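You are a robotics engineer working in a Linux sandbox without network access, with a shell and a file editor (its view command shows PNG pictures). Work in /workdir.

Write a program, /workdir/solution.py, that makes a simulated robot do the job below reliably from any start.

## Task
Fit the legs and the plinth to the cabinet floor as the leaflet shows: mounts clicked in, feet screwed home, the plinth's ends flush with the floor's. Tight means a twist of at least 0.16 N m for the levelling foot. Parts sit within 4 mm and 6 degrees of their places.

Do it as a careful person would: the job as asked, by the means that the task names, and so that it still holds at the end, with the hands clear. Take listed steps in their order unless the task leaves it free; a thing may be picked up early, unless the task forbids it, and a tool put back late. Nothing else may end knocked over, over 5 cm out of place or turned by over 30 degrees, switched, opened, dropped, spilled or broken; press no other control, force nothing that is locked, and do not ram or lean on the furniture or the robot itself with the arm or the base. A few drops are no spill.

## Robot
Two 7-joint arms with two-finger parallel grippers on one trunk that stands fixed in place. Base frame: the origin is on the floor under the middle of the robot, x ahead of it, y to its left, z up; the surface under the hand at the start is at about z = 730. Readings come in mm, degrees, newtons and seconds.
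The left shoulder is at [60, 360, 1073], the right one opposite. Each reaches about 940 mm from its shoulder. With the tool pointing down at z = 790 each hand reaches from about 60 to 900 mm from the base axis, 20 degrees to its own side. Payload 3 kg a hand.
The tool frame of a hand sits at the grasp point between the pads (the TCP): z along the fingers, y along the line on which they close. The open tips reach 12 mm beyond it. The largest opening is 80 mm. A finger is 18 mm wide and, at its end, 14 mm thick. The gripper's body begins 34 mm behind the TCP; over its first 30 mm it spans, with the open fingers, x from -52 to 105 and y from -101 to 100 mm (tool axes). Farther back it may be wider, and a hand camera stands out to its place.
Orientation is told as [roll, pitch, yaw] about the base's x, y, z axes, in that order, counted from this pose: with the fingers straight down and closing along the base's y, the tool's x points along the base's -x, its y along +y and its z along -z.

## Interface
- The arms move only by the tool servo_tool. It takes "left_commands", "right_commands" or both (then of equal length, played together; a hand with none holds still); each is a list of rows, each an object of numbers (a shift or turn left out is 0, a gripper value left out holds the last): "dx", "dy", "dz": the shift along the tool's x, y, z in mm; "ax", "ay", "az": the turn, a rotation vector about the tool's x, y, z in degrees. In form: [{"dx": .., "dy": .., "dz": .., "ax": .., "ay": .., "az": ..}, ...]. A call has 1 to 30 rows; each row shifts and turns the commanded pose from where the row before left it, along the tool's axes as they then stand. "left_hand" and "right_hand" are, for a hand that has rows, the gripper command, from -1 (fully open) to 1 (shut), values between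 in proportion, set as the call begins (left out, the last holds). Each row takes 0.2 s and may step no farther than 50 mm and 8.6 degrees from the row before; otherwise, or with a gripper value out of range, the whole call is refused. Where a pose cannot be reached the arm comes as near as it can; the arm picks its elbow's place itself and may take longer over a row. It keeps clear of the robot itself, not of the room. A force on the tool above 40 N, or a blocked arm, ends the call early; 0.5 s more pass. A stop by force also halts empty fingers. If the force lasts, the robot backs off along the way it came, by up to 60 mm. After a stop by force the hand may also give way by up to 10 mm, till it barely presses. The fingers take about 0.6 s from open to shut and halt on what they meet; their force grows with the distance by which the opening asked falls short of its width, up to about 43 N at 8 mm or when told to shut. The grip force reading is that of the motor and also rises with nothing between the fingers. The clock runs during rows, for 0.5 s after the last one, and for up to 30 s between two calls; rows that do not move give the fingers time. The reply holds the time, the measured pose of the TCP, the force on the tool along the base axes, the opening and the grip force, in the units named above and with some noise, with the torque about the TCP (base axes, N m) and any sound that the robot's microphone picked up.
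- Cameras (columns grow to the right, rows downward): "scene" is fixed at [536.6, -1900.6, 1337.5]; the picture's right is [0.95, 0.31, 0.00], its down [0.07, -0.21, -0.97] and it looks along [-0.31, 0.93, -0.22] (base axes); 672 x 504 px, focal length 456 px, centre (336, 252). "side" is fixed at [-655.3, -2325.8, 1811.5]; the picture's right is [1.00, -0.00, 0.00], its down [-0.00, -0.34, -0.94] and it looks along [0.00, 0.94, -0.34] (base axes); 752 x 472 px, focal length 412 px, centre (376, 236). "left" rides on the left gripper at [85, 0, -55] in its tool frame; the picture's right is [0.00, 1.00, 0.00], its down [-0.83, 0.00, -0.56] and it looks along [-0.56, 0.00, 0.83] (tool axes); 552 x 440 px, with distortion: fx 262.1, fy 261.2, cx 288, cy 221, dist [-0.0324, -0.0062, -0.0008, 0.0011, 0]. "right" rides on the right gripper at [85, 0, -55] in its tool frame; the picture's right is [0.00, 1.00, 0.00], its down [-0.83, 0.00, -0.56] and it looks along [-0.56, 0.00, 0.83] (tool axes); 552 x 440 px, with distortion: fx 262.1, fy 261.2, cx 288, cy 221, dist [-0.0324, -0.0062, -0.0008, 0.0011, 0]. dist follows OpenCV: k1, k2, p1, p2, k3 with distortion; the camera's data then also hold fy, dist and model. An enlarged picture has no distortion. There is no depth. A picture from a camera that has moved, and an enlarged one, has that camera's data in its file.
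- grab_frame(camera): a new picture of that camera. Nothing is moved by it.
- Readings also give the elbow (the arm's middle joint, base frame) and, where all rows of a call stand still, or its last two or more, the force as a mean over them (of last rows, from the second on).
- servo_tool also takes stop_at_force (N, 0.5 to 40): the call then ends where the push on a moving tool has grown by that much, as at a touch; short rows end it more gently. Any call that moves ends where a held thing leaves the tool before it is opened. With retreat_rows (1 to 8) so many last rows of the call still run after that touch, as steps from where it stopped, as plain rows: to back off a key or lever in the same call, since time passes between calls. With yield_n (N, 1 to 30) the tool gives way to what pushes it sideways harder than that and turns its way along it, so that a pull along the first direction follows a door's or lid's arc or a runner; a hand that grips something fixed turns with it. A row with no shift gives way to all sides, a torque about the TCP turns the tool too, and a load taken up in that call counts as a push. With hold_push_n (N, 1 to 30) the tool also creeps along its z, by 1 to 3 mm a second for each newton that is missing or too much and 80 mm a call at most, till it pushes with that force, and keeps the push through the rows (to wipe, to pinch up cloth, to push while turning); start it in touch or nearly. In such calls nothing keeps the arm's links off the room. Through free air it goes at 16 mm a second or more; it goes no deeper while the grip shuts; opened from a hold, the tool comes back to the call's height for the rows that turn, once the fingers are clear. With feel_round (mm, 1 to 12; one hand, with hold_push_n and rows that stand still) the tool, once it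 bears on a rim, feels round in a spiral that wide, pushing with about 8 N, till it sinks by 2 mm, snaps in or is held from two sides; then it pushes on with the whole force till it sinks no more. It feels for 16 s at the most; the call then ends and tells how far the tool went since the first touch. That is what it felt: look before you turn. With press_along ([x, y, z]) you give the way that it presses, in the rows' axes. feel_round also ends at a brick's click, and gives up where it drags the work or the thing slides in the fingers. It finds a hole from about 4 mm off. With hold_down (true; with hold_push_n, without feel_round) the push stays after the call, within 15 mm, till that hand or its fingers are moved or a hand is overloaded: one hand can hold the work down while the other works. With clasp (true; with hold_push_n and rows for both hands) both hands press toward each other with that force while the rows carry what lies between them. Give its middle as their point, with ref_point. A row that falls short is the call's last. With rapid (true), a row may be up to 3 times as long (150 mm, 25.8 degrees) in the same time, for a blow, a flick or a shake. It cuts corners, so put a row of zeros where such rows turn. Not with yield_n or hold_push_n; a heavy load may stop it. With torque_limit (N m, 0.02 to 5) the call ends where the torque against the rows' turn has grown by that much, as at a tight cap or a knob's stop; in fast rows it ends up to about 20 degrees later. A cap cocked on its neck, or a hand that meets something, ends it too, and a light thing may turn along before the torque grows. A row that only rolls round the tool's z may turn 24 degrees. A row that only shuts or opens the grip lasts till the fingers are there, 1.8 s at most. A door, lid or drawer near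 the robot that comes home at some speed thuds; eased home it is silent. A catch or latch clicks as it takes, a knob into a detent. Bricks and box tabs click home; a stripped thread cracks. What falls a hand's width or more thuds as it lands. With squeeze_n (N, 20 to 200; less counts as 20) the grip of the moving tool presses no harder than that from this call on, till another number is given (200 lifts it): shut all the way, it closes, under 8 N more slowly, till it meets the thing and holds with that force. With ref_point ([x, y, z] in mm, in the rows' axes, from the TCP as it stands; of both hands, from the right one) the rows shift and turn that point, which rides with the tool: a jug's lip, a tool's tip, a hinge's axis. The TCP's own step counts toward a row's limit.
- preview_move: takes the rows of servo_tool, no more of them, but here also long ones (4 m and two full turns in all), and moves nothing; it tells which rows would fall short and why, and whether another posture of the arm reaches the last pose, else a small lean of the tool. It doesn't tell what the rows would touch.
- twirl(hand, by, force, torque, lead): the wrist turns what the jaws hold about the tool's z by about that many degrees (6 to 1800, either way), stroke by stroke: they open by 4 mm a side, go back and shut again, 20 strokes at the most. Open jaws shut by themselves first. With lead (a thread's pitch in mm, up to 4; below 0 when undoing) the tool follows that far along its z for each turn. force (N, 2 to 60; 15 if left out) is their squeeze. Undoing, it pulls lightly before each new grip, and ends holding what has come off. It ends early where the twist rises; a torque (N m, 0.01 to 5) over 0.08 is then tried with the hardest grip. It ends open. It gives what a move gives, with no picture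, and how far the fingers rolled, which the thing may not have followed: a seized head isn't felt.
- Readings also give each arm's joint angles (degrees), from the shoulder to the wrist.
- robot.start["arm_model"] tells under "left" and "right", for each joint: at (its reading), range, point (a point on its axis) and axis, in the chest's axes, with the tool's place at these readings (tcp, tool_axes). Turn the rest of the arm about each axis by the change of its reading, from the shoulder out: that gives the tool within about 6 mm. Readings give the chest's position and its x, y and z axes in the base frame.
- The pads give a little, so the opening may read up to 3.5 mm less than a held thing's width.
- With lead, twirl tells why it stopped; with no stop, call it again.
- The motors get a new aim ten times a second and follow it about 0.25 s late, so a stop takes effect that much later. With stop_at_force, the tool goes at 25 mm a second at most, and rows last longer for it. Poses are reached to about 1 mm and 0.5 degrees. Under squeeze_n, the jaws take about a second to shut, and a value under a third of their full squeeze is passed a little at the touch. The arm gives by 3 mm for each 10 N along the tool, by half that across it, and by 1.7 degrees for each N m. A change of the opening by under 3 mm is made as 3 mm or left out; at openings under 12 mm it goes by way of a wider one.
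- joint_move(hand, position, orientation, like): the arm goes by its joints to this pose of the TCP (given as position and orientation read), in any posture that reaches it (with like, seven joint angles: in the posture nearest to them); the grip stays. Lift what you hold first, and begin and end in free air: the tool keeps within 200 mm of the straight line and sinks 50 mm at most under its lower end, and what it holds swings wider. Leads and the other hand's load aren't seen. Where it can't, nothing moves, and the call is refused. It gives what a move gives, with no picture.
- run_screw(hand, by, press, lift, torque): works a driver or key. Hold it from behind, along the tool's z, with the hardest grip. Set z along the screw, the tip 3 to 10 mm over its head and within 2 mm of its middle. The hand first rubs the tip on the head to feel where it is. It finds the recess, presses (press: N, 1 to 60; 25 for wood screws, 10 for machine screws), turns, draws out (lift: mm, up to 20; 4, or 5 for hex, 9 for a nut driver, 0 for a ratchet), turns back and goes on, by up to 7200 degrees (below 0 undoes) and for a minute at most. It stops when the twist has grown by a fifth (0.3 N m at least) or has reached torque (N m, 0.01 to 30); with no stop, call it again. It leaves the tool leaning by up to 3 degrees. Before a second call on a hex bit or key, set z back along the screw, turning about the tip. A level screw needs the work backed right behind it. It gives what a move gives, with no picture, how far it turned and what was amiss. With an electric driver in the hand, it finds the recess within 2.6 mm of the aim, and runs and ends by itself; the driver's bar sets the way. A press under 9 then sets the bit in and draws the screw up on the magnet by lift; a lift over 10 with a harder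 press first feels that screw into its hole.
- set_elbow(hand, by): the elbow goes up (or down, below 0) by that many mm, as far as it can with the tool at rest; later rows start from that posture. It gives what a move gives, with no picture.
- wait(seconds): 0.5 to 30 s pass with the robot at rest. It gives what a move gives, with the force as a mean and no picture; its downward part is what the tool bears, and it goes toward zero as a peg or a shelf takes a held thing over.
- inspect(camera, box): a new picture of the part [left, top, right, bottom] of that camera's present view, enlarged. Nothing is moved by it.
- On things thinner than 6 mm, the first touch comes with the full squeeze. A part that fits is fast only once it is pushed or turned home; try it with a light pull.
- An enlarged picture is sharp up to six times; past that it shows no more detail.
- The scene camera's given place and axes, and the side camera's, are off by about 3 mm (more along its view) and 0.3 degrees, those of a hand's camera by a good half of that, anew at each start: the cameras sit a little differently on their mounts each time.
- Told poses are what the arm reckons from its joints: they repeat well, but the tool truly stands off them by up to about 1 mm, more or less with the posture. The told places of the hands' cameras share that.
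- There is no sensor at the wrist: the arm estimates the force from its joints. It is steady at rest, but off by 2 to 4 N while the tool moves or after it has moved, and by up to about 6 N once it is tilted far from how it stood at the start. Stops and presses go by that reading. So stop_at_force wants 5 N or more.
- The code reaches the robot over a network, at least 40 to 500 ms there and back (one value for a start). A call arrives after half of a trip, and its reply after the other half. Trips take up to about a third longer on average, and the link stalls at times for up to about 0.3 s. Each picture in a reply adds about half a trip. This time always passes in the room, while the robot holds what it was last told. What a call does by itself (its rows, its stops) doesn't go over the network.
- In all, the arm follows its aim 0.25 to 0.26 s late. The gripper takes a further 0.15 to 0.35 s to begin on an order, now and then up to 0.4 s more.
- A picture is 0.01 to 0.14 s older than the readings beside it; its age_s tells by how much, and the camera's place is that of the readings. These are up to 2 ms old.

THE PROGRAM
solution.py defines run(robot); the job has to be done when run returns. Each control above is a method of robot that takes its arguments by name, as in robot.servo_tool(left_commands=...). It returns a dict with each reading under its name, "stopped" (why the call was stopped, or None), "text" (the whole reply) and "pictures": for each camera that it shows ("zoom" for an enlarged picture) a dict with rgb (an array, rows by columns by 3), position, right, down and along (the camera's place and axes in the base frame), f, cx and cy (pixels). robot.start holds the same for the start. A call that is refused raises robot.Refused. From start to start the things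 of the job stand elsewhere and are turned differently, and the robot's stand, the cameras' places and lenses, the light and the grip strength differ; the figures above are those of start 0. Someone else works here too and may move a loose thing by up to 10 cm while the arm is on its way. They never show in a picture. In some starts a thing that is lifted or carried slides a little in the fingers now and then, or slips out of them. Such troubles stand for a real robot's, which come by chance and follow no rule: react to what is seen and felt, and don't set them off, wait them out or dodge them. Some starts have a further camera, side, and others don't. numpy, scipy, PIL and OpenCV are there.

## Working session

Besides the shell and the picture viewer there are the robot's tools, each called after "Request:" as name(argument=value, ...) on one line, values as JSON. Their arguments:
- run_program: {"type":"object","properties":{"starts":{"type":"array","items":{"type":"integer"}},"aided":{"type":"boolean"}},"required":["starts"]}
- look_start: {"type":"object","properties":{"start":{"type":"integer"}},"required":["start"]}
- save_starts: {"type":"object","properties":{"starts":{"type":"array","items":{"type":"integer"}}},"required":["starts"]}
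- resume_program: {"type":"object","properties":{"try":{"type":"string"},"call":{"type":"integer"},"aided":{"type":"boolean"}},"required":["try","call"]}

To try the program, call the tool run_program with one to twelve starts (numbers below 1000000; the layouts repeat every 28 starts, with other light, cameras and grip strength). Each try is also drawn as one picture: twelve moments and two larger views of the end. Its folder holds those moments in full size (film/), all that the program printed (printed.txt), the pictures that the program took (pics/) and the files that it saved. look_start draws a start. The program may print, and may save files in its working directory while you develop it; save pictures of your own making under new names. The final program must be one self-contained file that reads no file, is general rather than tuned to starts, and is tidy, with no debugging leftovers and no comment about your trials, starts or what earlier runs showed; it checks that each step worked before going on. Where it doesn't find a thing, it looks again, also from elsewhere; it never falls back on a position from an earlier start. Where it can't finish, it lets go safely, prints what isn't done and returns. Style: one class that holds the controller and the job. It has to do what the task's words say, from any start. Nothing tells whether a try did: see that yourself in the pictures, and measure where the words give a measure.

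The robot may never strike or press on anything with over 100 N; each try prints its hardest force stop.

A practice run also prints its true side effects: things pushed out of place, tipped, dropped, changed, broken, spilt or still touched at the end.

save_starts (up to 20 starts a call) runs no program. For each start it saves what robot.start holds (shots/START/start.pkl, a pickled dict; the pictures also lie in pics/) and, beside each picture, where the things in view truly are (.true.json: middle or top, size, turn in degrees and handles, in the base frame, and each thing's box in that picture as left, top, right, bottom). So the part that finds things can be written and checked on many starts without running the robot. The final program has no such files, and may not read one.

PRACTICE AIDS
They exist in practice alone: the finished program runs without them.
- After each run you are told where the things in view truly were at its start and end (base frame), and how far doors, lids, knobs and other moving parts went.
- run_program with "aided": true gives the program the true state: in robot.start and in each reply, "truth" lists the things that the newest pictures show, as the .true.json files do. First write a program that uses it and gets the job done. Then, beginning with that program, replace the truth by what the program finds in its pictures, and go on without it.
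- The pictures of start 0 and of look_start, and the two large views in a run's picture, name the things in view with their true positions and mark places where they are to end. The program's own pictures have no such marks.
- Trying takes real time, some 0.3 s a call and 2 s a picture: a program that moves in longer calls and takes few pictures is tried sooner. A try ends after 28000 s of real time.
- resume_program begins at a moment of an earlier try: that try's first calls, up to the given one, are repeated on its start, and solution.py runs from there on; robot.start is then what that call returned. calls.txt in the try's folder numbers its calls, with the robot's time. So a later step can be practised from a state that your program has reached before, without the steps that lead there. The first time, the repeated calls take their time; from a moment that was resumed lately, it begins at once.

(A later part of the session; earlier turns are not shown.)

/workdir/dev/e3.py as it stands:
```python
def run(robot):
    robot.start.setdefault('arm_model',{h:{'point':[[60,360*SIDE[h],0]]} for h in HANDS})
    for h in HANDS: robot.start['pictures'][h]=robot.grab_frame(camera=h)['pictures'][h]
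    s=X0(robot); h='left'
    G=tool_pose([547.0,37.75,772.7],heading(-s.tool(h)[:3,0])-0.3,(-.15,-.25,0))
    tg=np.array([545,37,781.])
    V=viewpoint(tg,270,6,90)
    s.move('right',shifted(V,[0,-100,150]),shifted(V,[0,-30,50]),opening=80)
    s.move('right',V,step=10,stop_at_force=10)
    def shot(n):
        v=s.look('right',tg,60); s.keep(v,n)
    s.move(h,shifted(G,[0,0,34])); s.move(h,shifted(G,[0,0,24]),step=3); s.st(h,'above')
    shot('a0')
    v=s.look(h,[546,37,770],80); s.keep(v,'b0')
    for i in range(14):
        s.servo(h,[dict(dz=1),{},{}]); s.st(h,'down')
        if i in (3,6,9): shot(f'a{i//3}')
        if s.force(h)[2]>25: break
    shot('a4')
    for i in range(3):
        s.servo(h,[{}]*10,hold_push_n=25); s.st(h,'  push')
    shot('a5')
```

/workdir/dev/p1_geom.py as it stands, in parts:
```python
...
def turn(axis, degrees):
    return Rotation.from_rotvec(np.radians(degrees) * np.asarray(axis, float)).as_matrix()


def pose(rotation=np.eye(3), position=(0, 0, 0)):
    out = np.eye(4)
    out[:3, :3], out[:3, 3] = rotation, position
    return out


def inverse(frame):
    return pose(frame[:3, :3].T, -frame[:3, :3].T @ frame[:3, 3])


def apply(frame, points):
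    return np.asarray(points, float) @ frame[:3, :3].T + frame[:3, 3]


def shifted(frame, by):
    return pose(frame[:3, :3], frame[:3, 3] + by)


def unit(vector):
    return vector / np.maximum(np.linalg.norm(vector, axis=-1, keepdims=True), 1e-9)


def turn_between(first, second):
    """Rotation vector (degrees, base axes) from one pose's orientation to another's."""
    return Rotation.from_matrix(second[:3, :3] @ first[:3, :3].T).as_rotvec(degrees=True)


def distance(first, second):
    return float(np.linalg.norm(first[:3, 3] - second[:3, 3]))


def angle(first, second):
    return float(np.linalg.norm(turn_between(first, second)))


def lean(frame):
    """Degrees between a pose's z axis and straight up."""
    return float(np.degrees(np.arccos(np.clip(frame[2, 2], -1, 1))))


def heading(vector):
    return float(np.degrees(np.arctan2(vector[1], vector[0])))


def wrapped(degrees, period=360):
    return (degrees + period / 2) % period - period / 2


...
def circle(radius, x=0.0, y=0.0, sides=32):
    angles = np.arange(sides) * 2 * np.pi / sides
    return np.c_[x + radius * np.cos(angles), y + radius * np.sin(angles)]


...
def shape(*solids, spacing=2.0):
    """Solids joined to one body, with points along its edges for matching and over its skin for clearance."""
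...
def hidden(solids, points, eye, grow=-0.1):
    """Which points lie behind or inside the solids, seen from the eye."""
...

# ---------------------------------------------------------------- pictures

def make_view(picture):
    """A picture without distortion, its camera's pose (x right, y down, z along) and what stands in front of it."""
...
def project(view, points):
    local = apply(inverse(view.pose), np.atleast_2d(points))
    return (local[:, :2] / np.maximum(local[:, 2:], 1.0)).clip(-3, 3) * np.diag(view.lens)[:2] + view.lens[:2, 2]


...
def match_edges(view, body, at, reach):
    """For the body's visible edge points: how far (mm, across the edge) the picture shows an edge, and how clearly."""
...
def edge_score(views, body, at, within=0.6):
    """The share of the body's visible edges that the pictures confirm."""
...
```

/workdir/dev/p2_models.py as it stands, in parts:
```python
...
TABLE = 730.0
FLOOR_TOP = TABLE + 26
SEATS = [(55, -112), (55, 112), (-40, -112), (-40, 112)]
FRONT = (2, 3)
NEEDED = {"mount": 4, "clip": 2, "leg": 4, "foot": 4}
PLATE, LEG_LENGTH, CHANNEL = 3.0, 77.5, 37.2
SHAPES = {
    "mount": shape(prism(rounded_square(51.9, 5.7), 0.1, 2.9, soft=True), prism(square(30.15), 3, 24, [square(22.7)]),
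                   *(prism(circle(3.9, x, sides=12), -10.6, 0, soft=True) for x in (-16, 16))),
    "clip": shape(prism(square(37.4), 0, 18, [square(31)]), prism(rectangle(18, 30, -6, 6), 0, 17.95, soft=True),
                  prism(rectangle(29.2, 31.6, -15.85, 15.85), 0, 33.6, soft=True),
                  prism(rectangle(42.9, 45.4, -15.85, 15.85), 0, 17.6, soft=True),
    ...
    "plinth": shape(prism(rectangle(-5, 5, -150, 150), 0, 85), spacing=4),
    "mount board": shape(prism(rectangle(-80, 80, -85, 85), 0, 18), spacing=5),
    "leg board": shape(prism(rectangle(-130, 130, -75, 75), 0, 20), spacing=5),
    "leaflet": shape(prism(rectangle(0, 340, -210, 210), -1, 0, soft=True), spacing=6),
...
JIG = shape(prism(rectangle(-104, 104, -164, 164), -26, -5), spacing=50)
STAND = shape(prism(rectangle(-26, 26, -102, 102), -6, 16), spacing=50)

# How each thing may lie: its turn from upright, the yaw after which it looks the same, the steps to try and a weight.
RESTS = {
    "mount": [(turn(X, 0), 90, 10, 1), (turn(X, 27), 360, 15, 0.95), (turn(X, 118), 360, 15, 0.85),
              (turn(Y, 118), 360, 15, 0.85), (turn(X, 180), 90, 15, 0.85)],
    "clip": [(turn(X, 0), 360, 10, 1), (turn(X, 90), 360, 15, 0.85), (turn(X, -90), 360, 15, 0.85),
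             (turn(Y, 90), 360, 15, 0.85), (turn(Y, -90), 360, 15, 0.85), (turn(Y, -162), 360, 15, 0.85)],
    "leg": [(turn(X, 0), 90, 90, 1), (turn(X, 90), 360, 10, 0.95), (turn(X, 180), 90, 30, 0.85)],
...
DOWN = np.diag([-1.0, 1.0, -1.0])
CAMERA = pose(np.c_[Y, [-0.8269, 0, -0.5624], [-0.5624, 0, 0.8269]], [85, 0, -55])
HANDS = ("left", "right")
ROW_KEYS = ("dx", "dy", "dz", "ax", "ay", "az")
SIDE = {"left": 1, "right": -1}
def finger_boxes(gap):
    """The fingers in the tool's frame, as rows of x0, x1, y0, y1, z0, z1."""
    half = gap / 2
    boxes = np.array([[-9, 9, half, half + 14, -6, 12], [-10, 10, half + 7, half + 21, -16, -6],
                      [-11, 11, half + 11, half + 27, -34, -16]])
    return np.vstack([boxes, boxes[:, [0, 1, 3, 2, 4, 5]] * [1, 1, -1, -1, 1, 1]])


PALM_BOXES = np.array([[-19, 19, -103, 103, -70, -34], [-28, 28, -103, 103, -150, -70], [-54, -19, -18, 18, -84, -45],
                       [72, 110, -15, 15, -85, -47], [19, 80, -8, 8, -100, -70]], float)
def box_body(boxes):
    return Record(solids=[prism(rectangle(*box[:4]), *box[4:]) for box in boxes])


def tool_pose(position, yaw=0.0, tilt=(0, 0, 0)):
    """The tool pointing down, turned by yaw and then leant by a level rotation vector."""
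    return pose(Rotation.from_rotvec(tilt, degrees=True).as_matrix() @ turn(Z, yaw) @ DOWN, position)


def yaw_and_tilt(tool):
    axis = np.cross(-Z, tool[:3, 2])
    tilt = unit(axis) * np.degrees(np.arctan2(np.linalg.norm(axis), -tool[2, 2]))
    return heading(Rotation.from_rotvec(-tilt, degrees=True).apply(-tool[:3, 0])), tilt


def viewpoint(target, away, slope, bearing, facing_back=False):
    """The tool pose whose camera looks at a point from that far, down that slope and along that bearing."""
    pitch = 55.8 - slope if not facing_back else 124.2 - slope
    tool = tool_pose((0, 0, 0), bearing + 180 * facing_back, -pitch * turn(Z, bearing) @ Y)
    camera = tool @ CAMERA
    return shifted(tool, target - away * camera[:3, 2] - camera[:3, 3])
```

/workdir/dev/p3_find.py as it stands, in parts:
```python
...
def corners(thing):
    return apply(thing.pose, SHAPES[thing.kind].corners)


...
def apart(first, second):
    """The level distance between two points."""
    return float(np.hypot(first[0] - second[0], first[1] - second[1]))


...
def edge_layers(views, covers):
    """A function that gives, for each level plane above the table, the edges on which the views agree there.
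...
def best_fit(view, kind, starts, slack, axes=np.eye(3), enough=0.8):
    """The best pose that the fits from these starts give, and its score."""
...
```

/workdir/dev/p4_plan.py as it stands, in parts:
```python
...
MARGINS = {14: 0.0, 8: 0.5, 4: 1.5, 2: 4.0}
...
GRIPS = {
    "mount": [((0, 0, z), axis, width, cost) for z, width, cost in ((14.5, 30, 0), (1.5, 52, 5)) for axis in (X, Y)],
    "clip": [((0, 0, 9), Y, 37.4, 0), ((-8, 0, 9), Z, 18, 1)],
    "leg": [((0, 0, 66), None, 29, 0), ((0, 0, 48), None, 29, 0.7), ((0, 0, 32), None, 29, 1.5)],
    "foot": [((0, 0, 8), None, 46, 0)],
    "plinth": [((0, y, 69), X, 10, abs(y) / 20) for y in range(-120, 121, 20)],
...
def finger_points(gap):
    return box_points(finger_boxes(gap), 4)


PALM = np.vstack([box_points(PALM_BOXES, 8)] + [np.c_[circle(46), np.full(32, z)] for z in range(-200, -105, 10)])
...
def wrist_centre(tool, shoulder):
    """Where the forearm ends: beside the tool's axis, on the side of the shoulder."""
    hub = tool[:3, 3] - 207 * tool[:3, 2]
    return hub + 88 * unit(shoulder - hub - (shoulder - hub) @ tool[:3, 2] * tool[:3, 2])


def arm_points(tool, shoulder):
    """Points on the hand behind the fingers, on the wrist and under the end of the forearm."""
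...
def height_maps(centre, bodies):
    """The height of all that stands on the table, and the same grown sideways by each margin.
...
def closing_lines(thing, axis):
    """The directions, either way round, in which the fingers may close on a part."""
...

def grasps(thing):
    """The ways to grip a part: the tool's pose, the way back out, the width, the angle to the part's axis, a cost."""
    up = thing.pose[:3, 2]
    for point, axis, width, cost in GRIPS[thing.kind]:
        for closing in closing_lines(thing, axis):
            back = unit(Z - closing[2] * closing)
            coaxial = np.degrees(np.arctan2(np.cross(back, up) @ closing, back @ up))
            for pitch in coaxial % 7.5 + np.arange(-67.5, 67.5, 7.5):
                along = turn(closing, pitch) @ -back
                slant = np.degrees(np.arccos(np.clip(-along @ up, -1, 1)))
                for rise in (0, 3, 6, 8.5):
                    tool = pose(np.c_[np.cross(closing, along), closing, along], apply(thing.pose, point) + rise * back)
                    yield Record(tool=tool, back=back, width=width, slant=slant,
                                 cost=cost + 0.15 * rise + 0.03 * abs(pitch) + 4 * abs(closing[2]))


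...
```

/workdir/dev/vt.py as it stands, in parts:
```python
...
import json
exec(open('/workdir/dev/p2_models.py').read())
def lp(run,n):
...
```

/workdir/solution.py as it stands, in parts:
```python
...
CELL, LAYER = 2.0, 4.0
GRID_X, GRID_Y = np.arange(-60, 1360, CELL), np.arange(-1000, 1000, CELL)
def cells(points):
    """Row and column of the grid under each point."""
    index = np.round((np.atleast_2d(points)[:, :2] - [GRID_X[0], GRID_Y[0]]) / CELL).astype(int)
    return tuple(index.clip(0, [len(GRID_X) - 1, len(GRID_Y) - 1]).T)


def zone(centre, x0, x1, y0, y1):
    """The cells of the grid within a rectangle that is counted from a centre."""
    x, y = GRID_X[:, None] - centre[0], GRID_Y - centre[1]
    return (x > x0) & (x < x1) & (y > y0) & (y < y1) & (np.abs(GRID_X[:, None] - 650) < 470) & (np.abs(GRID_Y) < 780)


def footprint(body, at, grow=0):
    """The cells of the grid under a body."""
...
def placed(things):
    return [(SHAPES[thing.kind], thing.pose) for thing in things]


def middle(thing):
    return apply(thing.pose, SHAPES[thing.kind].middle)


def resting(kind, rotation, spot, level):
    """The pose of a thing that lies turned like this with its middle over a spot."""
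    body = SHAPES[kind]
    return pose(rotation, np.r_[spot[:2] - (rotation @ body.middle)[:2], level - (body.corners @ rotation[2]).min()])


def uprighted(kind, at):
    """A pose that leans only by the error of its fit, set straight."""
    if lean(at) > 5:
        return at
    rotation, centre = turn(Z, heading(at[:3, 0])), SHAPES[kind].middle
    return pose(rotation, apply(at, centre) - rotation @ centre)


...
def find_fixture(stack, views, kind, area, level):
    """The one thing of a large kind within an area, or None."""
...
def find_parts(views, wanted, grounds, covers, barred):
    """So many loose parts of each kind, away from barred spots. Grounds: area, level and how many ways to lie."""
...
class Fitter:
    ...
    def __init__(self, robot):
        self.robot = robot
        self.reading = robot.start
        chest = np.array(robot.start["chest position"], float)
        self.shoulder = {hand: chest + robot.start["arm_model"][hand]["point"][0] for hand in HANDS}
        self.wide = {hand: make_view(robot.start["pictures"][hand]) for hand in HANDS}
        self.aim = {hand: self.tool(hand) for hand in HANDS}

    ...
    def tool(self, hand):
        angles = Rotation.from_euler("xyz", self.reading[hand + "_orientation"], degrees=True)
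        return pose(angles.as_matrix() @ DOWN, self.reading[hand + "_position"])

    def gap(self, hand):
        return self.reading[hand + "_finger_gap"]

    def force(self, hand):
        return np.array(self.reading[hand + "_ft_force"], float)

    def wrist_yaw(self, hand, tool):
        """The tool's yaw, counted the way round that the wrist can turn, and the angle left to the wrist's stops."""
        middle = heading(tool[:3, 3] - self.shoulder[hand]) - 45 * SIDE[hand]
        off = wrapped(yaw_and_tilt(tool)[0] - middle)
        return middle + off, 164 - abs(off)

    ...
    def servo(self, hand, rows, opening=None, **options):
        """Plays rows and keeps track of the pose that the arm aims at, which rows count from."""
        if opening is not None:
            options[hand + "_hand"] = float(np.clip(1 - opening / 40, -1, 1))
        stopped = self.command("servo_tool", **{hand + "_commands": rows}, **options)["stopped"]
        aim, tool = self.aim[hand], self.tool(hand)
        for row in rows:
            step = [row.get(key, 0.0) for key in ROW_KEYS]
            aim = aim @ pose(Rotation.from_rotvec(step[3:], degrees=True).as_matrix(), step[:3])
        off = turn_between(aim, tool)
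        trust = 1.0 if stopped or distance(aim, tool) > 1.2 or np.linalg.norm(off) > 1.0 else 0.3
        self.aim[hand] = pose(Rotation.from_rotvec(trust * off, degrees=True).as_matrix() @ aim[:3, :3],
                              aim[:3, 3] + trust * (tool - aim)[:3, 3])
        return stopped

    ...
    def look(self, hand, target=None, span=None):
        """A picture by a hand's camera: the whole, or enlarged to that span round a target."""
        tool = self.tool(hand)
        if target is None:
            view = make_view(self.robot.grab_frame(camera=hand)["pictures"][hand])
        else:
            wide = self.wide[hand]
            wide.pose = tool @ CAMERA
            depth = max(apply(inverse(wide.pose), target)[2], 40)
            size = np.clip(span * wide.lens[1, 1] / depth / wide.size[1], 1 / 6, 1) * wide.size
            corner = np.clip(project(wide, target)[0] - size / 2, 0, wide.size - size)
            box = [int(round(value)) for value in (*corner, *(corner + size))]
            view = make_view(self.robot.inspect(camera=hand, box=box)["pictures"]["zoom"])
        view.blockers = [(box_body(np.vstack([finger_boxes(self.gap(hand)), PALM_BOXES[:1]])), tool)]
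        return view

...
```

```bash
cd /workdir && cat runs/008_start0/printed.txt | cut -c1-330 | sed -n '1,12p;28,42p;62,100p'; cat runs/013_start0/printed.txt | cut -c1-150
```

```text
seen [1.5 0.4 0.4] 0.87
grip t=11.9 [404.1, 184.0, 758.4] [0.1, -0.1, 84.9] F [-2.3, 0.5, -0.9] T [-0.11, -0.21, -0.04] gap 30.0 
seen [1.8 0.5 0.6] 0.87
grip t=24.7 [405.0, 183.2, 759.0] [0.2, -0.1, 84.0] F [0.5, -1.1, -2.2] T [-0.06, 0.13, -0.11] gap 30.0 
inhand [ 1.1  -0.91 17.88] [ 0.07 -0.18  0.  ] 0.9262755536540969
floor [586.   148.92 756.17] yaw -0.11 lean 0.00 0.9943516167712826
goal [546.95  37.87 774.05]
above t=32.9 [546.2, 38.1, 787.7] [0.0, 0.3, -0.3] F [-0.9, -1.0, -1.3] T [0.01, -0.03, -0.02] gap 30.0 
touch t=35.3 [546.8, 37.9, 775.0] [0.0, 0.3, -0.3] F [-2.9, -0.1, -1.9] T [-0.13, -0.33, -0.02] gap 30.0 ["stopped in row 8 (left hand): the force on the tool changed by as much as was asked; the commanded pose now lies on the row's line, as far along as the tool got"]
push30 t=37.5 [547.4, 37.6, 773.8] [-0.1, 0.0, -0.2] F [-11.5, 6.5, 30.1] T [0.21, -0.09, -0.08] gap 30.0 ['heard: snap']
open t=39.8 [548.4, 37.7, 773.9] [-0.1, 0.0, -0.2] F [-1.4, -1.5, -1.5] T [0.07, -0.13, 0.03] gap 46.0 
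placed [546.81  36.7  755.71] yaw 89.70 lean 0.20
mount [546.5   36.58 755.64] yaw 89.73 lean 0.06 0.8634505258559428
goal [547.5   37.17 772.7 ]
above t=99.4 [547.9, 37.9, 796.3] [0.2, 0.3, 0.4] F [-0.6, 1.0, 0.5] T [-0.19, 0.11, -0.06] gap 36.6 
touch t=100.9 [547.6, 37.3, 794.7] [0.2, 0.3, 0.4] F [-0.5, 0.8, 0.2] T [-0.27, -0.07, -0.05] gap 36.6 ["stopped in row 5 (left hand): the force on the tool changed by as much as was asked; the commanded pose now lies on the row's line, as far along as the tool got"]
push10 t=103.1 [547.7, 37.2, 794.7] [0.1, 0.3, 0.4] F [-3.6, 2.5, 9.9] T [-0.27, 0.0, -0.06] gap 36.6 
open t=105.5 [547.6, 37.3, 794.7] [0.2, 0.3, 0.4] F [-0.7, 0.6, 0.4] T [-0.3, -0.07, -0.06] gap 51.6 
placed [545.48  36.87 760.1 ] yaw 179.95 lean 0.96
seen [-0.5 -0.5  0.3] 0.92
grip t=116.8 [483.6, 465.8, 743.9] [0.1, 0.0, -12.4] F [-1.1, -0.5, -1.6] T [-0.05, 0.05, -0.01] gap 36.6 
inhand [-0.33 -1.18 13.82] [ 0.1  -0.14  0.32] 0.8857066054822373
mount [546.64 260.68 755.67] yaw -90.10 lean 0.05 0.8613995464810197
goal [546.34 261.85 772.49]
above t=123.3 [546.9, 261.6, 797.0] [0.0, 0.2, 0.3] F [-1.1, 1.6, -0.5] T [-0.3, 0.0, -0.23] gap 36.6 
touch t=124.8 [547.0, 261.3, 794.2] [0.0, 0.2, 0.3] F [-2.1, 1.0, 0.1] T [-0.15, -0.24, -0.25] gap 36.6 ["stopped in row 4 (left hand): the force on the tool changed by as much as was asked; the commanded pose now lies on the row's line, as far along as the tool got"]
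push10 t=127.0 [547.1, 261.2, 794.1] [0.1, 0.2, 0.2] F [-5.6, 1.9, 10.7] T [-0.16, -0.14, -0.25] gap 36.6 
leg [546.13  37.77 758.28] yaw 89.88 lean 0.35 0.6813673606552877
goal [545.41  37.73 847.12]
above t=183.9 [544.8, 38.5, 862.5] [0.0, -0.8, 0.0] F [0.2, 0.1, 1.8] T [-0.02, -0.06, 0.23] gap 45.6 
touch t=185.9 [544.8, 38.5, 856.3] [-0.1, -0.6, 0.0] F [0.6, -0.8, 1.7] T [0.16, 0.08, -0.02] gap 45.6 ["stopped in row 7 (right hand): the force on the tool changed by as much as was asked; the commanded pose now lies on the row's line, as far along as the tool got"]
push6 t=188.1 [544.6, 38.5, 856.3] [0.0, -0.8, 0.0] F [-1.2, -2.0, 6.3] T [0.08, 0.24, 0.05] gap 45.6 
twirl t=243.7 [544.6, 37.4, 851.2] [-0.8, -1.0, 0.3] F [-0.4, 0.8, 0.4] T [0.03, -0.21, -0.15] gap 69.2 ['fingers rolled: 720.0', 'strokes: 6']
None
twirl t=285.2 [544.7, 37.7, 848.5] [-1.5, 0.1, 48.9] F [0.0, 1.3, 0.5] T [-0.12, -0.18, -0.01] gap 69.8 ['fingers rolled: 350.0', 'strokes: 5', 'stopped: the twist at the wrist rose to the torque asked for']
the twist at the wrist rose to the torque asked for
twirl t=299.6 [544.7, 38.1, 848.7] [-1.4, 0.1, 42.9] F [0.3, 1.1, 0.4] T [-0.03, -0.13, 0.13] gap 69.6 ['fingers rolled: 2.0', 'strokes: 2', 'stopped: the twist at the wrist rose to the torque asked for']
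the twist at the wrist rose to the torque asked for
open t=301.4 [544.7, 38.1, 848.8] [-1.4, 0.1, 42.9] F [0.3, 1.0, 0.3] T [-0.02, -0.13, 0.12] gap 61.6 
placed [544.46  36.97 837.91] yaw 150.03 lean 1.74
above t=108.9 [546.6, 37.6, 797.4] [-0.1, -0.4, -0.1] F [-0.5, 0.6, -0.8] T [-0.16, -0.06, -0.08] gap 36.6 
down t=110.4 [546.5, 37.7, 796.5] [-0.1, -0.4, -0.1] F [-0.5, 0.8, 0.0] T [-0.26, -0.13, -0.15] gap 36.6 
down t=111.6 [546.7, 37.6, 795.3] [-0.1, -0.4, -0.1] F [0.0, -0.2, -0.1] T [-0.05, 0.1, -0.03] gap 36.6 
down t=112.8 [546.4, 37.7, 794.5] [-0.1, -0.4, -0.1] F [-0.4, -0.3, 0.8] T [-0.04, 0.05, -0.07] gap 36.6 
down t=114.0 [546.4, 37.6, 794.5] [-0.2, -0.4, -0.1] F [-0.7, 0.0, 2.7] T [-0.02, 0.06, -0.07] gap 36.6 
down t=115.4 [546.4, 37.5, 794.5] [-0.2, -0.4, -0.1] F [-1.4, 0.4, 5.4] T [0.0, 0.09, -0.07] gap 36.6 
down t=116.6 [546.5, 37.4, 794.5] [-0.2, -0.3, -0.1] F [-2.3, 0.9, 7.6] T [-0.01, 0.1, -0.07] gap 36.6 
down t=117.8 [546.5, 37.4, 794.4] [-0.2, -0.4, -0.1] F [-3.2, 1.4, 10.3] T [-0.01, 0.11, -0.07] gap 36.6 
down t=119.2 [546.5, 37.2, 794.4] [-0.2, -0.4, -0.1] F [-4.0, 1.6, 12.4] T [0.04, 0.13, -0.07] gap 36.6 
down t=120.4 [546.5, 37.3, 794.4] [-0.2, -0.4, -0.1] F [-4.9, 2.3, 14.7] T [0.0, 0.13, -0.05] gap 36.6 
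down t=121.6 [546.6, 37.3, 794.0] [-0.2, -0.4, 0.0] F [-5.1, 2.1, 15.9] T [-0.04, 0.08, -0.03] gap 36.6 
down t=123.0 [547.0, 37.2, 793.1] [-0.2, -0.4, 0.0] F [-5.7, 1.9, 15.2] T [-0.04, 0.01, -0.03] gap 36.6 
down t=124.2 [547.4, 37.2, 791.5] [-0.3, -0.4, 0.0] F [-5.6, 2.3, 14.8] T [0.03, 0.02, -0.01] gap 36.6 
down t=125.4 [547.4, 37.2, 791.5] [-0.3, -0.4, 0.0] F [-5.7, 2.3, 14.9] T [0.03, 0.03, -0.02] gap 36.6 
down t=126.6 [547.5, 37.1, 791.0] [-0.2, -0.3, 0.1] F [-6.8, 3.1, 16.6] T [-0.06, 0.17, 0.02] gap 36.6 
  push t=129.4 [547.6, 37.1, 773.6] [-0.2, -0.3, 0.2] F [-8.9, 3.1, 17.1] T [-0.08, -0.3, -0.02] gap 36.6 
  push t=132.0 [547.7, 37.0, 773.4] [0.0, -0.1, 0.1] F [-10.4, 2.4, 26.4] T [0.08, -0.14, -0.03] gap 36.6 
  push t=134.6 [547.7, 37.0, 773.4] [0.0, -0.2, 0.1] F [-10.5, 2.1, 26.0] T [0.11, -0.16, 0.01] gap 36.6 
```

```bash
cd /workdir && python3 - <<'E'
s=open('/workdir/dev/p1_geom.py').read()
s=s.replace('''    return Rotation.from_rotvec(np.radians(degrees) * np.asarray(axis, float)).as_matrix()
''','''    return cv2.Rodrigues(np.radians(degrees) * np.asarray(axis, float))[0]
''')
s=s.replace('''    return float(np.linalg.norm(turn_between(first, second)))
''','''    return float(np.degrees(np.arccos(np.clip(((first[:3, :3] * second[:3, :3]).sum() - 1) / 2, -1, 1))))
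''')
open('/workdir/dev/p1_geom.py','w').write(s)
s=open('/workdir/dev/p2_models.py').read()
a=s.index('def tool_pose'); b=s.index('def viewpoint')
s=s[:a]+'''def tool_pose(position, yaw=0.0, tilt=(0, 0, 0)):
    """The tool pointing down, turned by yaw and then leant by a level rotation vector."""
    return pose(turn(tilt, 1) @ turn(Z, yaw) @ DOWN, position)


def yaw_and_tilt(tool):
    x, y, z = tool[:3, 2]
    tilt = unit(np.array([y, -x, 0])) * np.degrees(np.arctan2(np.hypot(x, y), -z))
    return heading(turn(tilt, -1) @ -tool[:3, 0]), tilt


'''+s[b:]
open('/workdir/dev/p2_models.py','w').write(s)
s=open('/workdir/dev/p4_plan.py').read()
s=s.replace("((-8, 0, 9), Z, 18, 1)","((13.4, 0, 9), X, 64, 5)")
a=s.index('def grasps'); 
s=s[:a]+'''def grasps(thing, most_slant):
    """The ways to grip a part with the tool at most that far off its axis. Back: the way out."""
    up = thing.pose[:3, 2]
    for point, axis, width, cost in GRIPS[thing.kind]:
        for closing in closing_lines(thing, axis):
            back = unit(Z - closing[2] * closing)
            coaxial = np.degrees(np.arctan2(np.cross(back, up) @ closing, back @ up))
            for pitch in wrapped(coaxial, 7.5) + np.arange(-60, 61, 7.5):
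                along = turn(closing, pitch) @ -back
                slant = np.degrees(np.arccos(np.clip(-along @ up, -1, 1)))
                if slant <= most_slant:
                    tool = pose(np.c_[np.cross(closing, along), closing, along], apply(thing.pose, point))
                    yield Record(tool=tool, back=back, width=width, cost=cost + 0.03 * slant + 4 * abs(closing[2]))


def grips_cleanly(thing, tool, grasp):
    """Whether the hand comes down round a part, and closes, without touching it anywhere but at the grip."""
    points = np.vstack([finger_points(grasp.width + 2), finger_points(min(grasp.width + 14, 80)), PALM[PALM[:, 2] > -60]])
    local = inverse(thing.pose)
    points = apply(local @ tool, points[np.linalg.norm(points, axis=1) < 90])
    return not hidden(SHAPES[thing.kind].solids, points, 1e5 * local[:3, :3] @ grasp.back, grow=0.8).any()
'''
open('/workdir/dev/p4_plan.py','w').write(s)
E
cat > dev/p5_ctrl.py <<'E'


# ---------------------------------------------------------------- the job

CRUISE = TABLE + 220
PARKED = {hand: tool_pose([330, 560 * SIDE[hand], 1120], -80 * SIDE[hand]) for hand in HANDS}
SURVEY = [(480, 450, 70, False), (480, 150, 70, False), (725, 150, 100, True), (725, 450, 100, True)]

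# For each part: how far above home it meets its seat's rim, the push that it needs, how far the tool may slant.
FITS = {"mount": (10.6, 30, 16), "clip": (21.0, 30, 16), "leg": (21.0, 8, 31), "foot": (13.0, 6, 1)}
POKES = [(0, 0)] + [0.65 * ring * turn(Z, 60 * k / ring)[:2, 0] for ring in (1, 2) for k in range(6 * ring)]
FOOT_TWIST, FOOT_PITCH = 0.25, 3


class Fitter:
    """Drives the two arms and does the job. A step that goes wrong raises RuntimeError and is tried afresh."""

    def __init__(self, robot):
        self.robot = robot
        self.reading = robot.start
        chest = np.array(robot.start["chest position"], float)
        self.shoulder = {hand: chest + robot.start["arm_model"][hand]["point"][0] for hand in HANDS}
        self.wide = {hand: make_view(robot.start["pictures"][hand]) for hand in HANDS}
        self.aim = {hand: self.tool(hand) for hand in HANDS}
        self.hand = "left"
        self.floor = self.plinth = self.held = None
        self.fixtures, self.loose, self.doubts, self.setbacks, self.sounds = [], [], [], [], []
        self.fitted = [{} for _ in SEATS]
        self.surveys = 0

    # ------------------------------------------------------------ moving the working hand

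    def command(self, name, **arguments):
        self.reading = getattr(self.robot, name)(**arguments)
        self.sounds += [line for line in self.reading["text"].splitlines() if line.startswith("heard")]
        dbg_reply(self, name, arguments)  #DBG
        return self.reading["stopped"]

    def tool(self, hand=None):
        hand = hand or self.hand
        angles = Rotation.from_euler("xyz", self.reading[hand + "_orientation"], degrees=True)
        return pose(angles.as_matrix() @ DOWN, self.reading[hand + "_position"])

    def gap(self, hand=None):
        return self.reading[(hand or self.hand) + "_finger_gap"]

    def wrist_yaw(self, hand, tool):
        """The tool's yaw, counted the way round that the wrist can turn, and the angle left to the wrist's stops."""
        midway = heading(tool[:3, 3] - self.shoulder[hand]) - 45 * SIDE[hand]
        off = wrapped(yaw_and_tilt(tool)[0] - midway)
        return midway + off, 164 - abs(off)

    def path(self, goals, step=45.0, turn_step=7.5):
        """The poses on straight lines from the present aim through the goals."""
        poses = [self.aim[self.hand]]
        for goal in goals:
            start = poses[-1]
            (yaw0, _), (yaw1, _) = self.wrist_yaw(self.hand, start), self.wrist_yaw(self.hand, goal)
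            tilt0, tilt1 = yaw_and_tilt(start)[1], yaw_and_tilt(goal)[1]
            swing = wrapped(yaw1 - yaw0) if abs(wrapped(yaw1 - yaw0)) < 8 else yaw1 - yaw0
            count = int(max(distance(start, goal) / step, np.hypot(swing, np.linalg.norm(tilt1 - tilt0)) / turn_step)) + 1
            poses += [tool_pose(start[:3, 3] + share * (goal - start)[:3, 3], yaw0 + share * swing,
                                tilt0 + share * (tilt1 - tilt0)) for share in np.arange(1, count + 1) / count]
        return poses

    def rows(self, poses):
        steps = [inverse(before) @ after for before, after in zip(poses, poses[1:])]
        rows = [dict(zip(ROW_KEYS, np.r_[step[:3, 3], turn_between(np.eye(4), step)].tolist())) for step in steps]
        return {self.hand + "_commands": rows}

    def servo(self, poses, opening=None, **options):
        """Plays the poses and keeps track of the arm's aim, which rows count from; it is never told."""
        if opening is not None:
            options[self.hand + "_hand"] = float(np.clip(1 - opening / 40, -1, 1))
        stopped = self.command("servo_tool", **self.rows(poses), **options)
        aim, tool = poses[-1], self.tool()
        if "stop_at_force" in options or "hold_push_n" in options:
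            pressing = max(self.reading[self.hand + "_ft_force"][2], 0) if not stopped else 0
            self.aim[self.hand] = shifted(aim, (tool[2, 3] - aim[2, 3] - 0.36 * pressing) * Z)
            if apart(aim[:3, 3], tool[:3, 3]) > 4:
                self.aim[self.hand] = tool
        elif stopped or distance(aim, tool) > 1.5 or angle(aim, tool) > 1.2:
            self.aim[self.hand] = tool
        else:
            self.aim[self.hand] = pose(turn(turn_between(aim, tool), 0.3) @ aim[:3, :3], (0.7 * aim + 0.3 * tool)[:3, 3])
        return stopped

    def move(self, *goals, step=45.0, opening=None):
        """Goes through the poses in straight lines."""
        poses = self.path(goals, step)
        for first in range(0, len(poses) - 1, 30):
            stopped = self.servo(poses[first:first + 31], opening)
            if stopped:
                raise RuntimeError(f"a move was stopped: {stopped}")
        if distance(self.tool(), goals[-1]) > 8 or angle(self.tool(), goals[-1]) > 5:
            self.setbacks.append(goals[-1])
            raise RuntimeError("the arm fell short")

    def rise(self, by, **options):
        self.move(shifted(self.aim[self.hand], by * Z), **options)

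    def lower(self, goal, step=2.0):
        """Goes down till it touches; returns how far above the goal that is."""
        step = max(step, distance(self.aim[self.hand], goal) / 29)
        self.servo(self.path([goal], step), stop_at_force=8)
        return self.tool()[2, 3] - goal[2, 3]

    def press(self, force, rows=8):
        aim = self.aim[self.hand]
        self.servo([aim] * (rows + 1), hold_push_n=force, press_along=(-aim[2, :3]).tolist())

    def set_fingers(self, opening):
        self.servo([self.aim[self.hand]] * 7, opening)

    def travel(self, hand, goal, opening=None):
        """Takes a hand up, over everything and down to a pose. The other hand is parked first."""
        if hand != self.hand:
            self.travel(self.hand, PARKED[self.hand], 80)
            self.hand = hand
        start = self.aim[hand]
        if distance(start, goal) < 25 and angle(start, goal) < 20:
            return self.move(goal, opening=opening)
        room = self.room() if self.floor else None
        for height, depth in ((CRUISE, None), (CRUISE, 470), (CRUISE + 110, None), (CRUISE + 110, 470)):
            route = [shifted(end, max(height - end[2, 3], 0) * Z) for end in (start, goal)]
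            if depth:
                route[1:1] = [tool_pose([depth, *end[1:3, 3]], yaw_and_tilt(end)[0]) for end in route]
            poses = self.path(route, 30)[len(self.path(route[:1], 30)):]
            if room and any(self.crowding(room, hand, tool, 80, self.held) > MARGINS[8] for tool in poses):
                continue
            poses = self.path(route + [goal], 150, 25)
            if "short" not in self.robot.preview_move(**self.rows(poses[:31]))["text"]:
                return self.move(*route, goal, opening=opening)
        self.setbacks.append(goal)
        raise RuntimeError("no free way for the hand")

    # ------------------------------------------------------------ looking

    def look(self, target=None, span=None, hand=None):
        """A picture by a hand's camera: the whole, or enlarged to that span round a target."""
        hand = hand or self.hand
        if target is None:
            view = make_view(self.robot.grab_frame(camera=hand)["pictures"][hand])
        else:
            wide = self.wide[hand]
            wide.pose = self.tool(hand) @ CAMERA
            depth = max(apply(inverse(wide.pose), target)[2], 40)
            size = np.clip(span * wide.lens[1, 1] / depth / wide.size[1], 1 / 6, 1) * wide.size
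            corner = np.clip(project(wide, target)[0] - size / 2, 0, wide.size - size)
            box = [int(round(value)) for value in (*corner, *(corner + size))]
            view = make_view(self.robot.inspect(camera=hand, box=box)["pictures"]["zoom"])
        view.blockers = [(box_body(np.vstack([finger_boxes(self.gap(each)), PALM_BOXES[:1]])), self.tool(each))
                         for each in sorted({hand, self.hand})]
        return view

    def survey(self):
        """Finds all things on the table, from other viewpoints each time."""
        views, shift = [], np.array([[0, 0, 0], [-45, 55, 0], [25, -55, 0]])[self.surveys % 3]
        self.surveys += 1
        for hand in sorted(HANDS, key=lambda hand: hand != self.hand):
            for x, y, slope, facing_back in SURVEY:
                self.travel(hand, viewpoint([x, y * SIDE[hand], TABLE] + shift, 450, slope, 0, facing_back), 80)
                views.append(self.look())
        if not self.floor:
            self.find_fixtures(views)
        centre, fitted = middle(self.floor), self.assembly()
        grounds = [(self.workplace(), TABLE + 1, None)]
        for board in self.fixtures[1:]:
            under = footprint(corners(board))
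            grounds += [(under, TABLE + 7, 1), (under, corners(board)[:, 2].max(), None)]
        covers = placed([self.plinth, self.fixtures[0]] + fitted)
        covers += [(box_body(JIG_RIM), self.floor.pose)]
        grounds.append((zone(centre, -75, 75, -135, 135), FLOOR_TOP, None))
        wanted = {kind: count - sum(thing.kind == kind for thing in fitted) for kind, count in NEEDED.items()}
        before, self.loose = self.loose, find_parts(views, wanted, grounds, covers, self.doubts)
        for index, thing in enumerate(self.loose):
            self.loose[index] = next((old for old in before if old.kind == thing.kind and abs(lean(old.pose) - lean(thing.pose)) < 15
                                      and apart(middle(old), middle(thing)) < 6), thing)
        dbg_things(self)  #DBG

    def workplace(self):
        """The cells of the table round the floor."""
        return zone(middle(self.floor), -380, 385, -560, 560) & ~footprint(corners(self.fixtures[0]), 10)

    def find_fixtures(self, views):
        """Finds the floor, the leaflet, the plinth and the boards that hold parts."""
        layer = edge_layers(views, [])
        floor = find_fixture(layer, views, "floor", zone((0, 0), 350, 900, -450, 450), FLOOR_TOP - 8)
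        leaflet = floor and find_fixture(layer, views, "leaflet", zone(middle(floor), 150, 400, -600, 600), TABLE + 2)
        if not leaflet:
            raise RuntimeError("the floor or the leaflet wasn't seen")
        area = zone(middle(floor), -380, 385, -560, 560) & ~footprint(corners(leaflet), 10) & ~footprint(corners(floor), 30)
        plinth = find_fixture(layer, views, "plinth", area & zone(middle(floor), -300, 300, -300, 300), TABLE + 6)
        if not plinth:
            raise RuntimeError("the plinth wasn't seen")
        boards = [find_fixture(layer, views, kind, area, TABLE) for kind in ("mount board", "leg board")]
        self.floor, self.plinth, self.fixtures = floor, plinth, [leaflet] + [board for board in boards if board]
        for thing, height in zip([floor, *self.fixtures[1:]], (FLOOR_TOP, TABLE, TABLE)):
            thing.pose[2, 3] = height

    def examine(self, thing):
        """Fits a loose part's pose in an enlarged picture, trying all the ways that it may lie."""
        kind, view = thing.kind, self.look(middle(thing), 115)
        view.blockers += placed([other for other in self.standing() if other is not thing and other.kind != "leaflet"])
        upright = lean(thing.pose) < 5
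        starts = [thing.pose @ pose(turn(Z, spin)) for spin in (range(0, 90, 15) if kind == "leg" else [0])]
        at, score = best_fit(view, kind, starts, [0.5, 0.5, 10, 4, 4, 1.5] if upright else [8, 8, 10, 4, 4, 2], enough=0.9)
        dbg_fit(view, "examine", kind, at, score, thing.pose)  #DBG
        if score < SURE[kind]:
            level = corners(thing)[:, 2].min()
            starts = [resting(kind, turn(Z, yaw) @ rotation, middle(thing), level)
                      for rotation, period, step, _ in RESTS[kind] for yaw in np.arange(0, period, min(2 * step, period))]
            other = best_fit(view, kind, starts, [6, 6, 12, 6, 6, 2], enough=0.9)
            dbg_fit(view, "examine-all", kind, *other, thing.pose)  #DBG
            if other[1] > score + 0.08:
                (at, score), thing.pegs_known = other, False
        if score < SEEN[kind]:
            self.doubts.append((kind, middle(thing)))
            self.setbacks.append(self.tool())
            self.loose = [other for other in self.loose if other is not thing]
            raise RuntimeError(f"a {kind} isn't where it was")
        thing.pose = uprighted(kind, at)
        self.settle(thing, view)

    def settle(self, thing, view):
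        """Takes the camera's error of depth out of a part's pose: it rests on the table or a board, or in a hole."""
        ground = height_maps(middle(self.floor), placed([self.floor] + self.fixtures[1:]))[0][cells(middle(thing))][0]
        levels = np.array([TABLE] if ground == TABLE else [TABLE + 7 * (lean(thing.pose) < 5), ground])
        misses = levels - corners(thing)[:, 2].min()
        miss, ray = misses[np.abs(misses).argmin()], middle(thing) - view.pose[:3, 3]
        if abs(miss) < 4.5:
            thing.pose = shifted(thing.pose, miss * ray / ray[2])

    def see_held(self, view):
        """Fits the held part's pose in the hand; it may have slid."""
        held, tool = self.held, self.tool()
        centre = pose(position=SHAPES[held.kind].middle)
        starts = [tool @ shifted(held.grip, [dx, 0, dz]) for dx, dz in ((0, 0), (0, 7), (7, 0), (-7, 0), (0, -7), (0, 14))]
        starts += [tool @ pose(turn(Y, swing)) @ held.grip for swing in (12, -12, 25, -25)]
        spin = 0.01 if held.kind == "foot" else 6 if held.kind == "leg" else 2
        at, score = best_fit(view, held.kind, starts, [1.5, 5, spin, 4, 2, 4], tool[:3, :3], SURE[held.kind])
        dbg_fit(view, "held", held.kind, at, score, starts[0])  #DBG
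        if score < SEEN[held.kind]:
            raise RuntimeError(f"the {held.kind} isn't in the hand as it should be")
        held.grip = inverse(tool) @ at

    def see_pegs(self):
        """Shows the held mount to the parked hand's camera, to tell which way its pegs run."""
        other = next(hand for hand in HANDS if hand != self.hand)
        eye = PARKED[other] @ CAMERA
        ahead = unit(eye[:3, 2] * [1, 1, 0])
        yaw = heading(ahead) + 90 * np.round((yaw_and_tilt(self.tool())[0] - heading(ahead)) / 90)
        if self.wrist_yaw(self.hand, tool_pose(eye[:3, 3] + 450 * ahead, yaw))[1] < 35:
            yaw += 180
        part = pose(turn(np.cross(ahead, Z), -20), eye[:3, 3] + 450 * ahead - 200 * Z)
        rotations = [part @ pose(turn(Z, heading(ahead) + spin)) @ inverse(self.held.grip) for spin in range(0, 360, 90)]
        self.travel(self.hand, min(rotations, key=lambda tool: abs(wrapped(yaw_and_tilt(tool)[0] - yaw))))
        self.check_grip()
        view = self.look(part[:3, 3], 100, other)
        starts = [self.tool() @ self.held.grip @ pose(turn(Z, spin)) for spin in (0, 90)]
        fits = [best_fit(view, "mount", [shifted(start, dz * Z) for dz in (0, -6, 6)], [2, 2, 2, 5, 5, 5], enough=0.7)
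                for start in starts]
        first = max(fits, key=lambda fit: fit[1])[0]
        first = first if angle(first, starts[0]) < 45 else first @ pose(turn(Z, -90))
        scores = [edge_score([view], PEGS, first @ pose(turn(Z, spin))) for spin in (0, 90)]
        dbg_fit(view, f"pegs {np.round(scores, 2)}", "mount", first @ pose(turn(Z, 90 * (scores[1] > scores[0]))), fits[0][1], starts[0])  #DBG
        if abs(scores[0] - scores[1]) < 0.15:
            raise RuntimeError("the mount's pegs weren't seen")
        self.held.grip = self.held.grip @ pose(turn(Z, 90 * (scores[1] > scores[0])))
        self.held.pegs_known = True

    # ------------------------------------------------------------ planning

    def assembly(self):
        return [thing for seat in self.fitted for thing in seat.values()]

    def standing(self):
        things = [self.floor, self.plinth] + self.fixtures + self.loose + self.assembly()
        return [thing for thing in things if thing is not self.held]

    def room(self, without=(), extra=()):
        things = [thing for thing in self.standing() if not any(thing is other for other in without)]
        return height_maps(middle(self.floor), placed(things + list(extra)) + [(JIG, self.floor.pose), (STAND, self.stand)])

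    @property
    def stand(self):
        return self.plinth.pose

    def crowding(self, room, hand, tool, gap, held=None):
        points = [arm_points(tool, self.shoulder[hand]) - 2 * Z, apply(tool, finger_points(min(gap, 80)))]
        if held:
            points.append(apply(tool @ held.grip, SHAPES[held.kind].skin))
        return crowding(room, np.vstack(points))

    def strain(self, hand, tool):
        """The cost of a pose for the arm: endless out of reach, and raised where things went wrong before."""
        stretch = np.linalg.norm(wrist_centre(tool, self.shoulder[hand]) - self.shoulder[hand])
        spare = self.wrist_yaw(hand, tool)[1] if 255 < stretch < 716 else 0
        if spare < 15:
            return np.inf
        setbacks = sum(apart(tool[:3, 3], other[:3, 3]) < 40 and angle(tool, other) < 25 for other in self.setbacks)
        return (max(stretch - 680, 0) / 25 + max(330 - stretch, 0) / 50 + max(90 - spare, 0) / 100
                + 0.02 * (180 - lean(tool)) + 1.5 * setbacks)

    def placing(self, room, hand, grip, width, targets, like=None):
        """The cost and the best of the target poses for a part that the hand holds with this grip."""
        tools = [target @ inverse(grip) for target in targets]
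        costs = [self.strain(hand, tool) + (0 if like is None else 0.03 * angle(like, tool) + 0.02 * distance(like, tool))
                 for tool in tools]
        best = np.inf, None
        for index in np.argsort(costs):
            if costs[index] >= best[0]:
                break
            cost = costs[index] + self.crowding(room, hand, tools[index], width + 10)
            best = min(best, (cost, targets[index]), key=lambda option: option[0])
        return best

    def plan(self, thing, targets, most_slant, like=None, room=None):
        """The best way to grip a part so that it can be put in one of the target poses, or None."""
        room = room or self.room([thing])
        options = [(grasp.cost + self.strain(hand, grasp.tool) + 0.3 * (hand != self.hand)
                    + (0 if like is None else 0.03 * angle(like, grasp.tool)), hand, grasp)
                   for grasp in grasps(thing, most_slant) for hand in HANDS]
        best, least, since = None, np.inf, 0
        for cost, hand, grasp in sorted(options, key=lambda option: option[0]):
            if cost >= least or since > 30:
                break
            for rise in (0, 3, 6, 8.5):
                tool = shifted(grasp.tool, rise * grasp.back)
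                way = [shifted(tool, out * grasp.back) for out in ((0, 20, 40, 60) if grasp.back[2] < 0.998 else (0,))]
                total = cost + 0.15 * rise + max(self.crowding(room, hand, each, grasp.width + 14) for each in way)
                if total < least and grips_cleanly(thing, tool, grasp):
                    total += self.placing(room, hand, inverse(tool) @ thing.pose, grasp.width, targets)[0] if targets else 0
                    since += best is not None
                    if total < least:
                        least, best = total, Record(cost=total, thing=thing, hand=hand, tool=tool, back=grasp.back,
                                                    width=grasp.width)
        return best

    def free_spots(self, thing, hands):
        """Places on the open table, in easy reach of these hands, to set a part down."""
        free = ndimage.distance_transform_edt(self.room([thing])[0] <= TABLE) * CELL
        near = {hand: np.hypot(GRID_X[:, None] - at[0], GRID_Y - at[1]) for hand, at in self.shoulder.items()}
        easy = {hand: (away > 350) & (away < 740) for hand, away in near.items()}
        usable = zone(middle(self.floor), -325, 100, -510, 510) & (free > 45) & np.any([easy[hand] for hand in hands], 0)
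        worth = (np.minimum(free, 85) + 12 * (easy["left"] & easy["right"]) + 0.01 * GRID_X[:, None]
                 - 0.02 * np.abs(GRID_Y - middle(thing)[1])) * usable
        spots = []
        while len(spots) < 6 and worth.max() > 0:
            row, column = np.unravel_index(worth.argmax(), worth.shape)
            spots.append(np.array([GRID_X[row], GRID_Y[column]]))
            worth[np.hypot(GRID_X[:, None] - spots[-1][0], GRID_Y - spots[-1][1]) < 70] = 0
        return spots

    def homes(self, kind, seat):
        """The poses in which a part sits right on a seat."""
        place = self.floor.pose @ pose(position=(*SEATS[seat], 0))
        if "mount" in self.fitted[seat]:
            place = pose(place[:3, :3], self.fitted[seat]["mount"].pose[:3, 3])
        height, yaws = {"mount": (0, (90, 270)), "clip": (PLATE, (180,)), "leg": (PLATE, range(0, 360, 90)),
                        "foot": (PLATE + LEG_LENGTH, range(0, 360, 15))}[kind]
        return [place @ pose(turn(Z, yaw), height * Z) for yaw in yaws]

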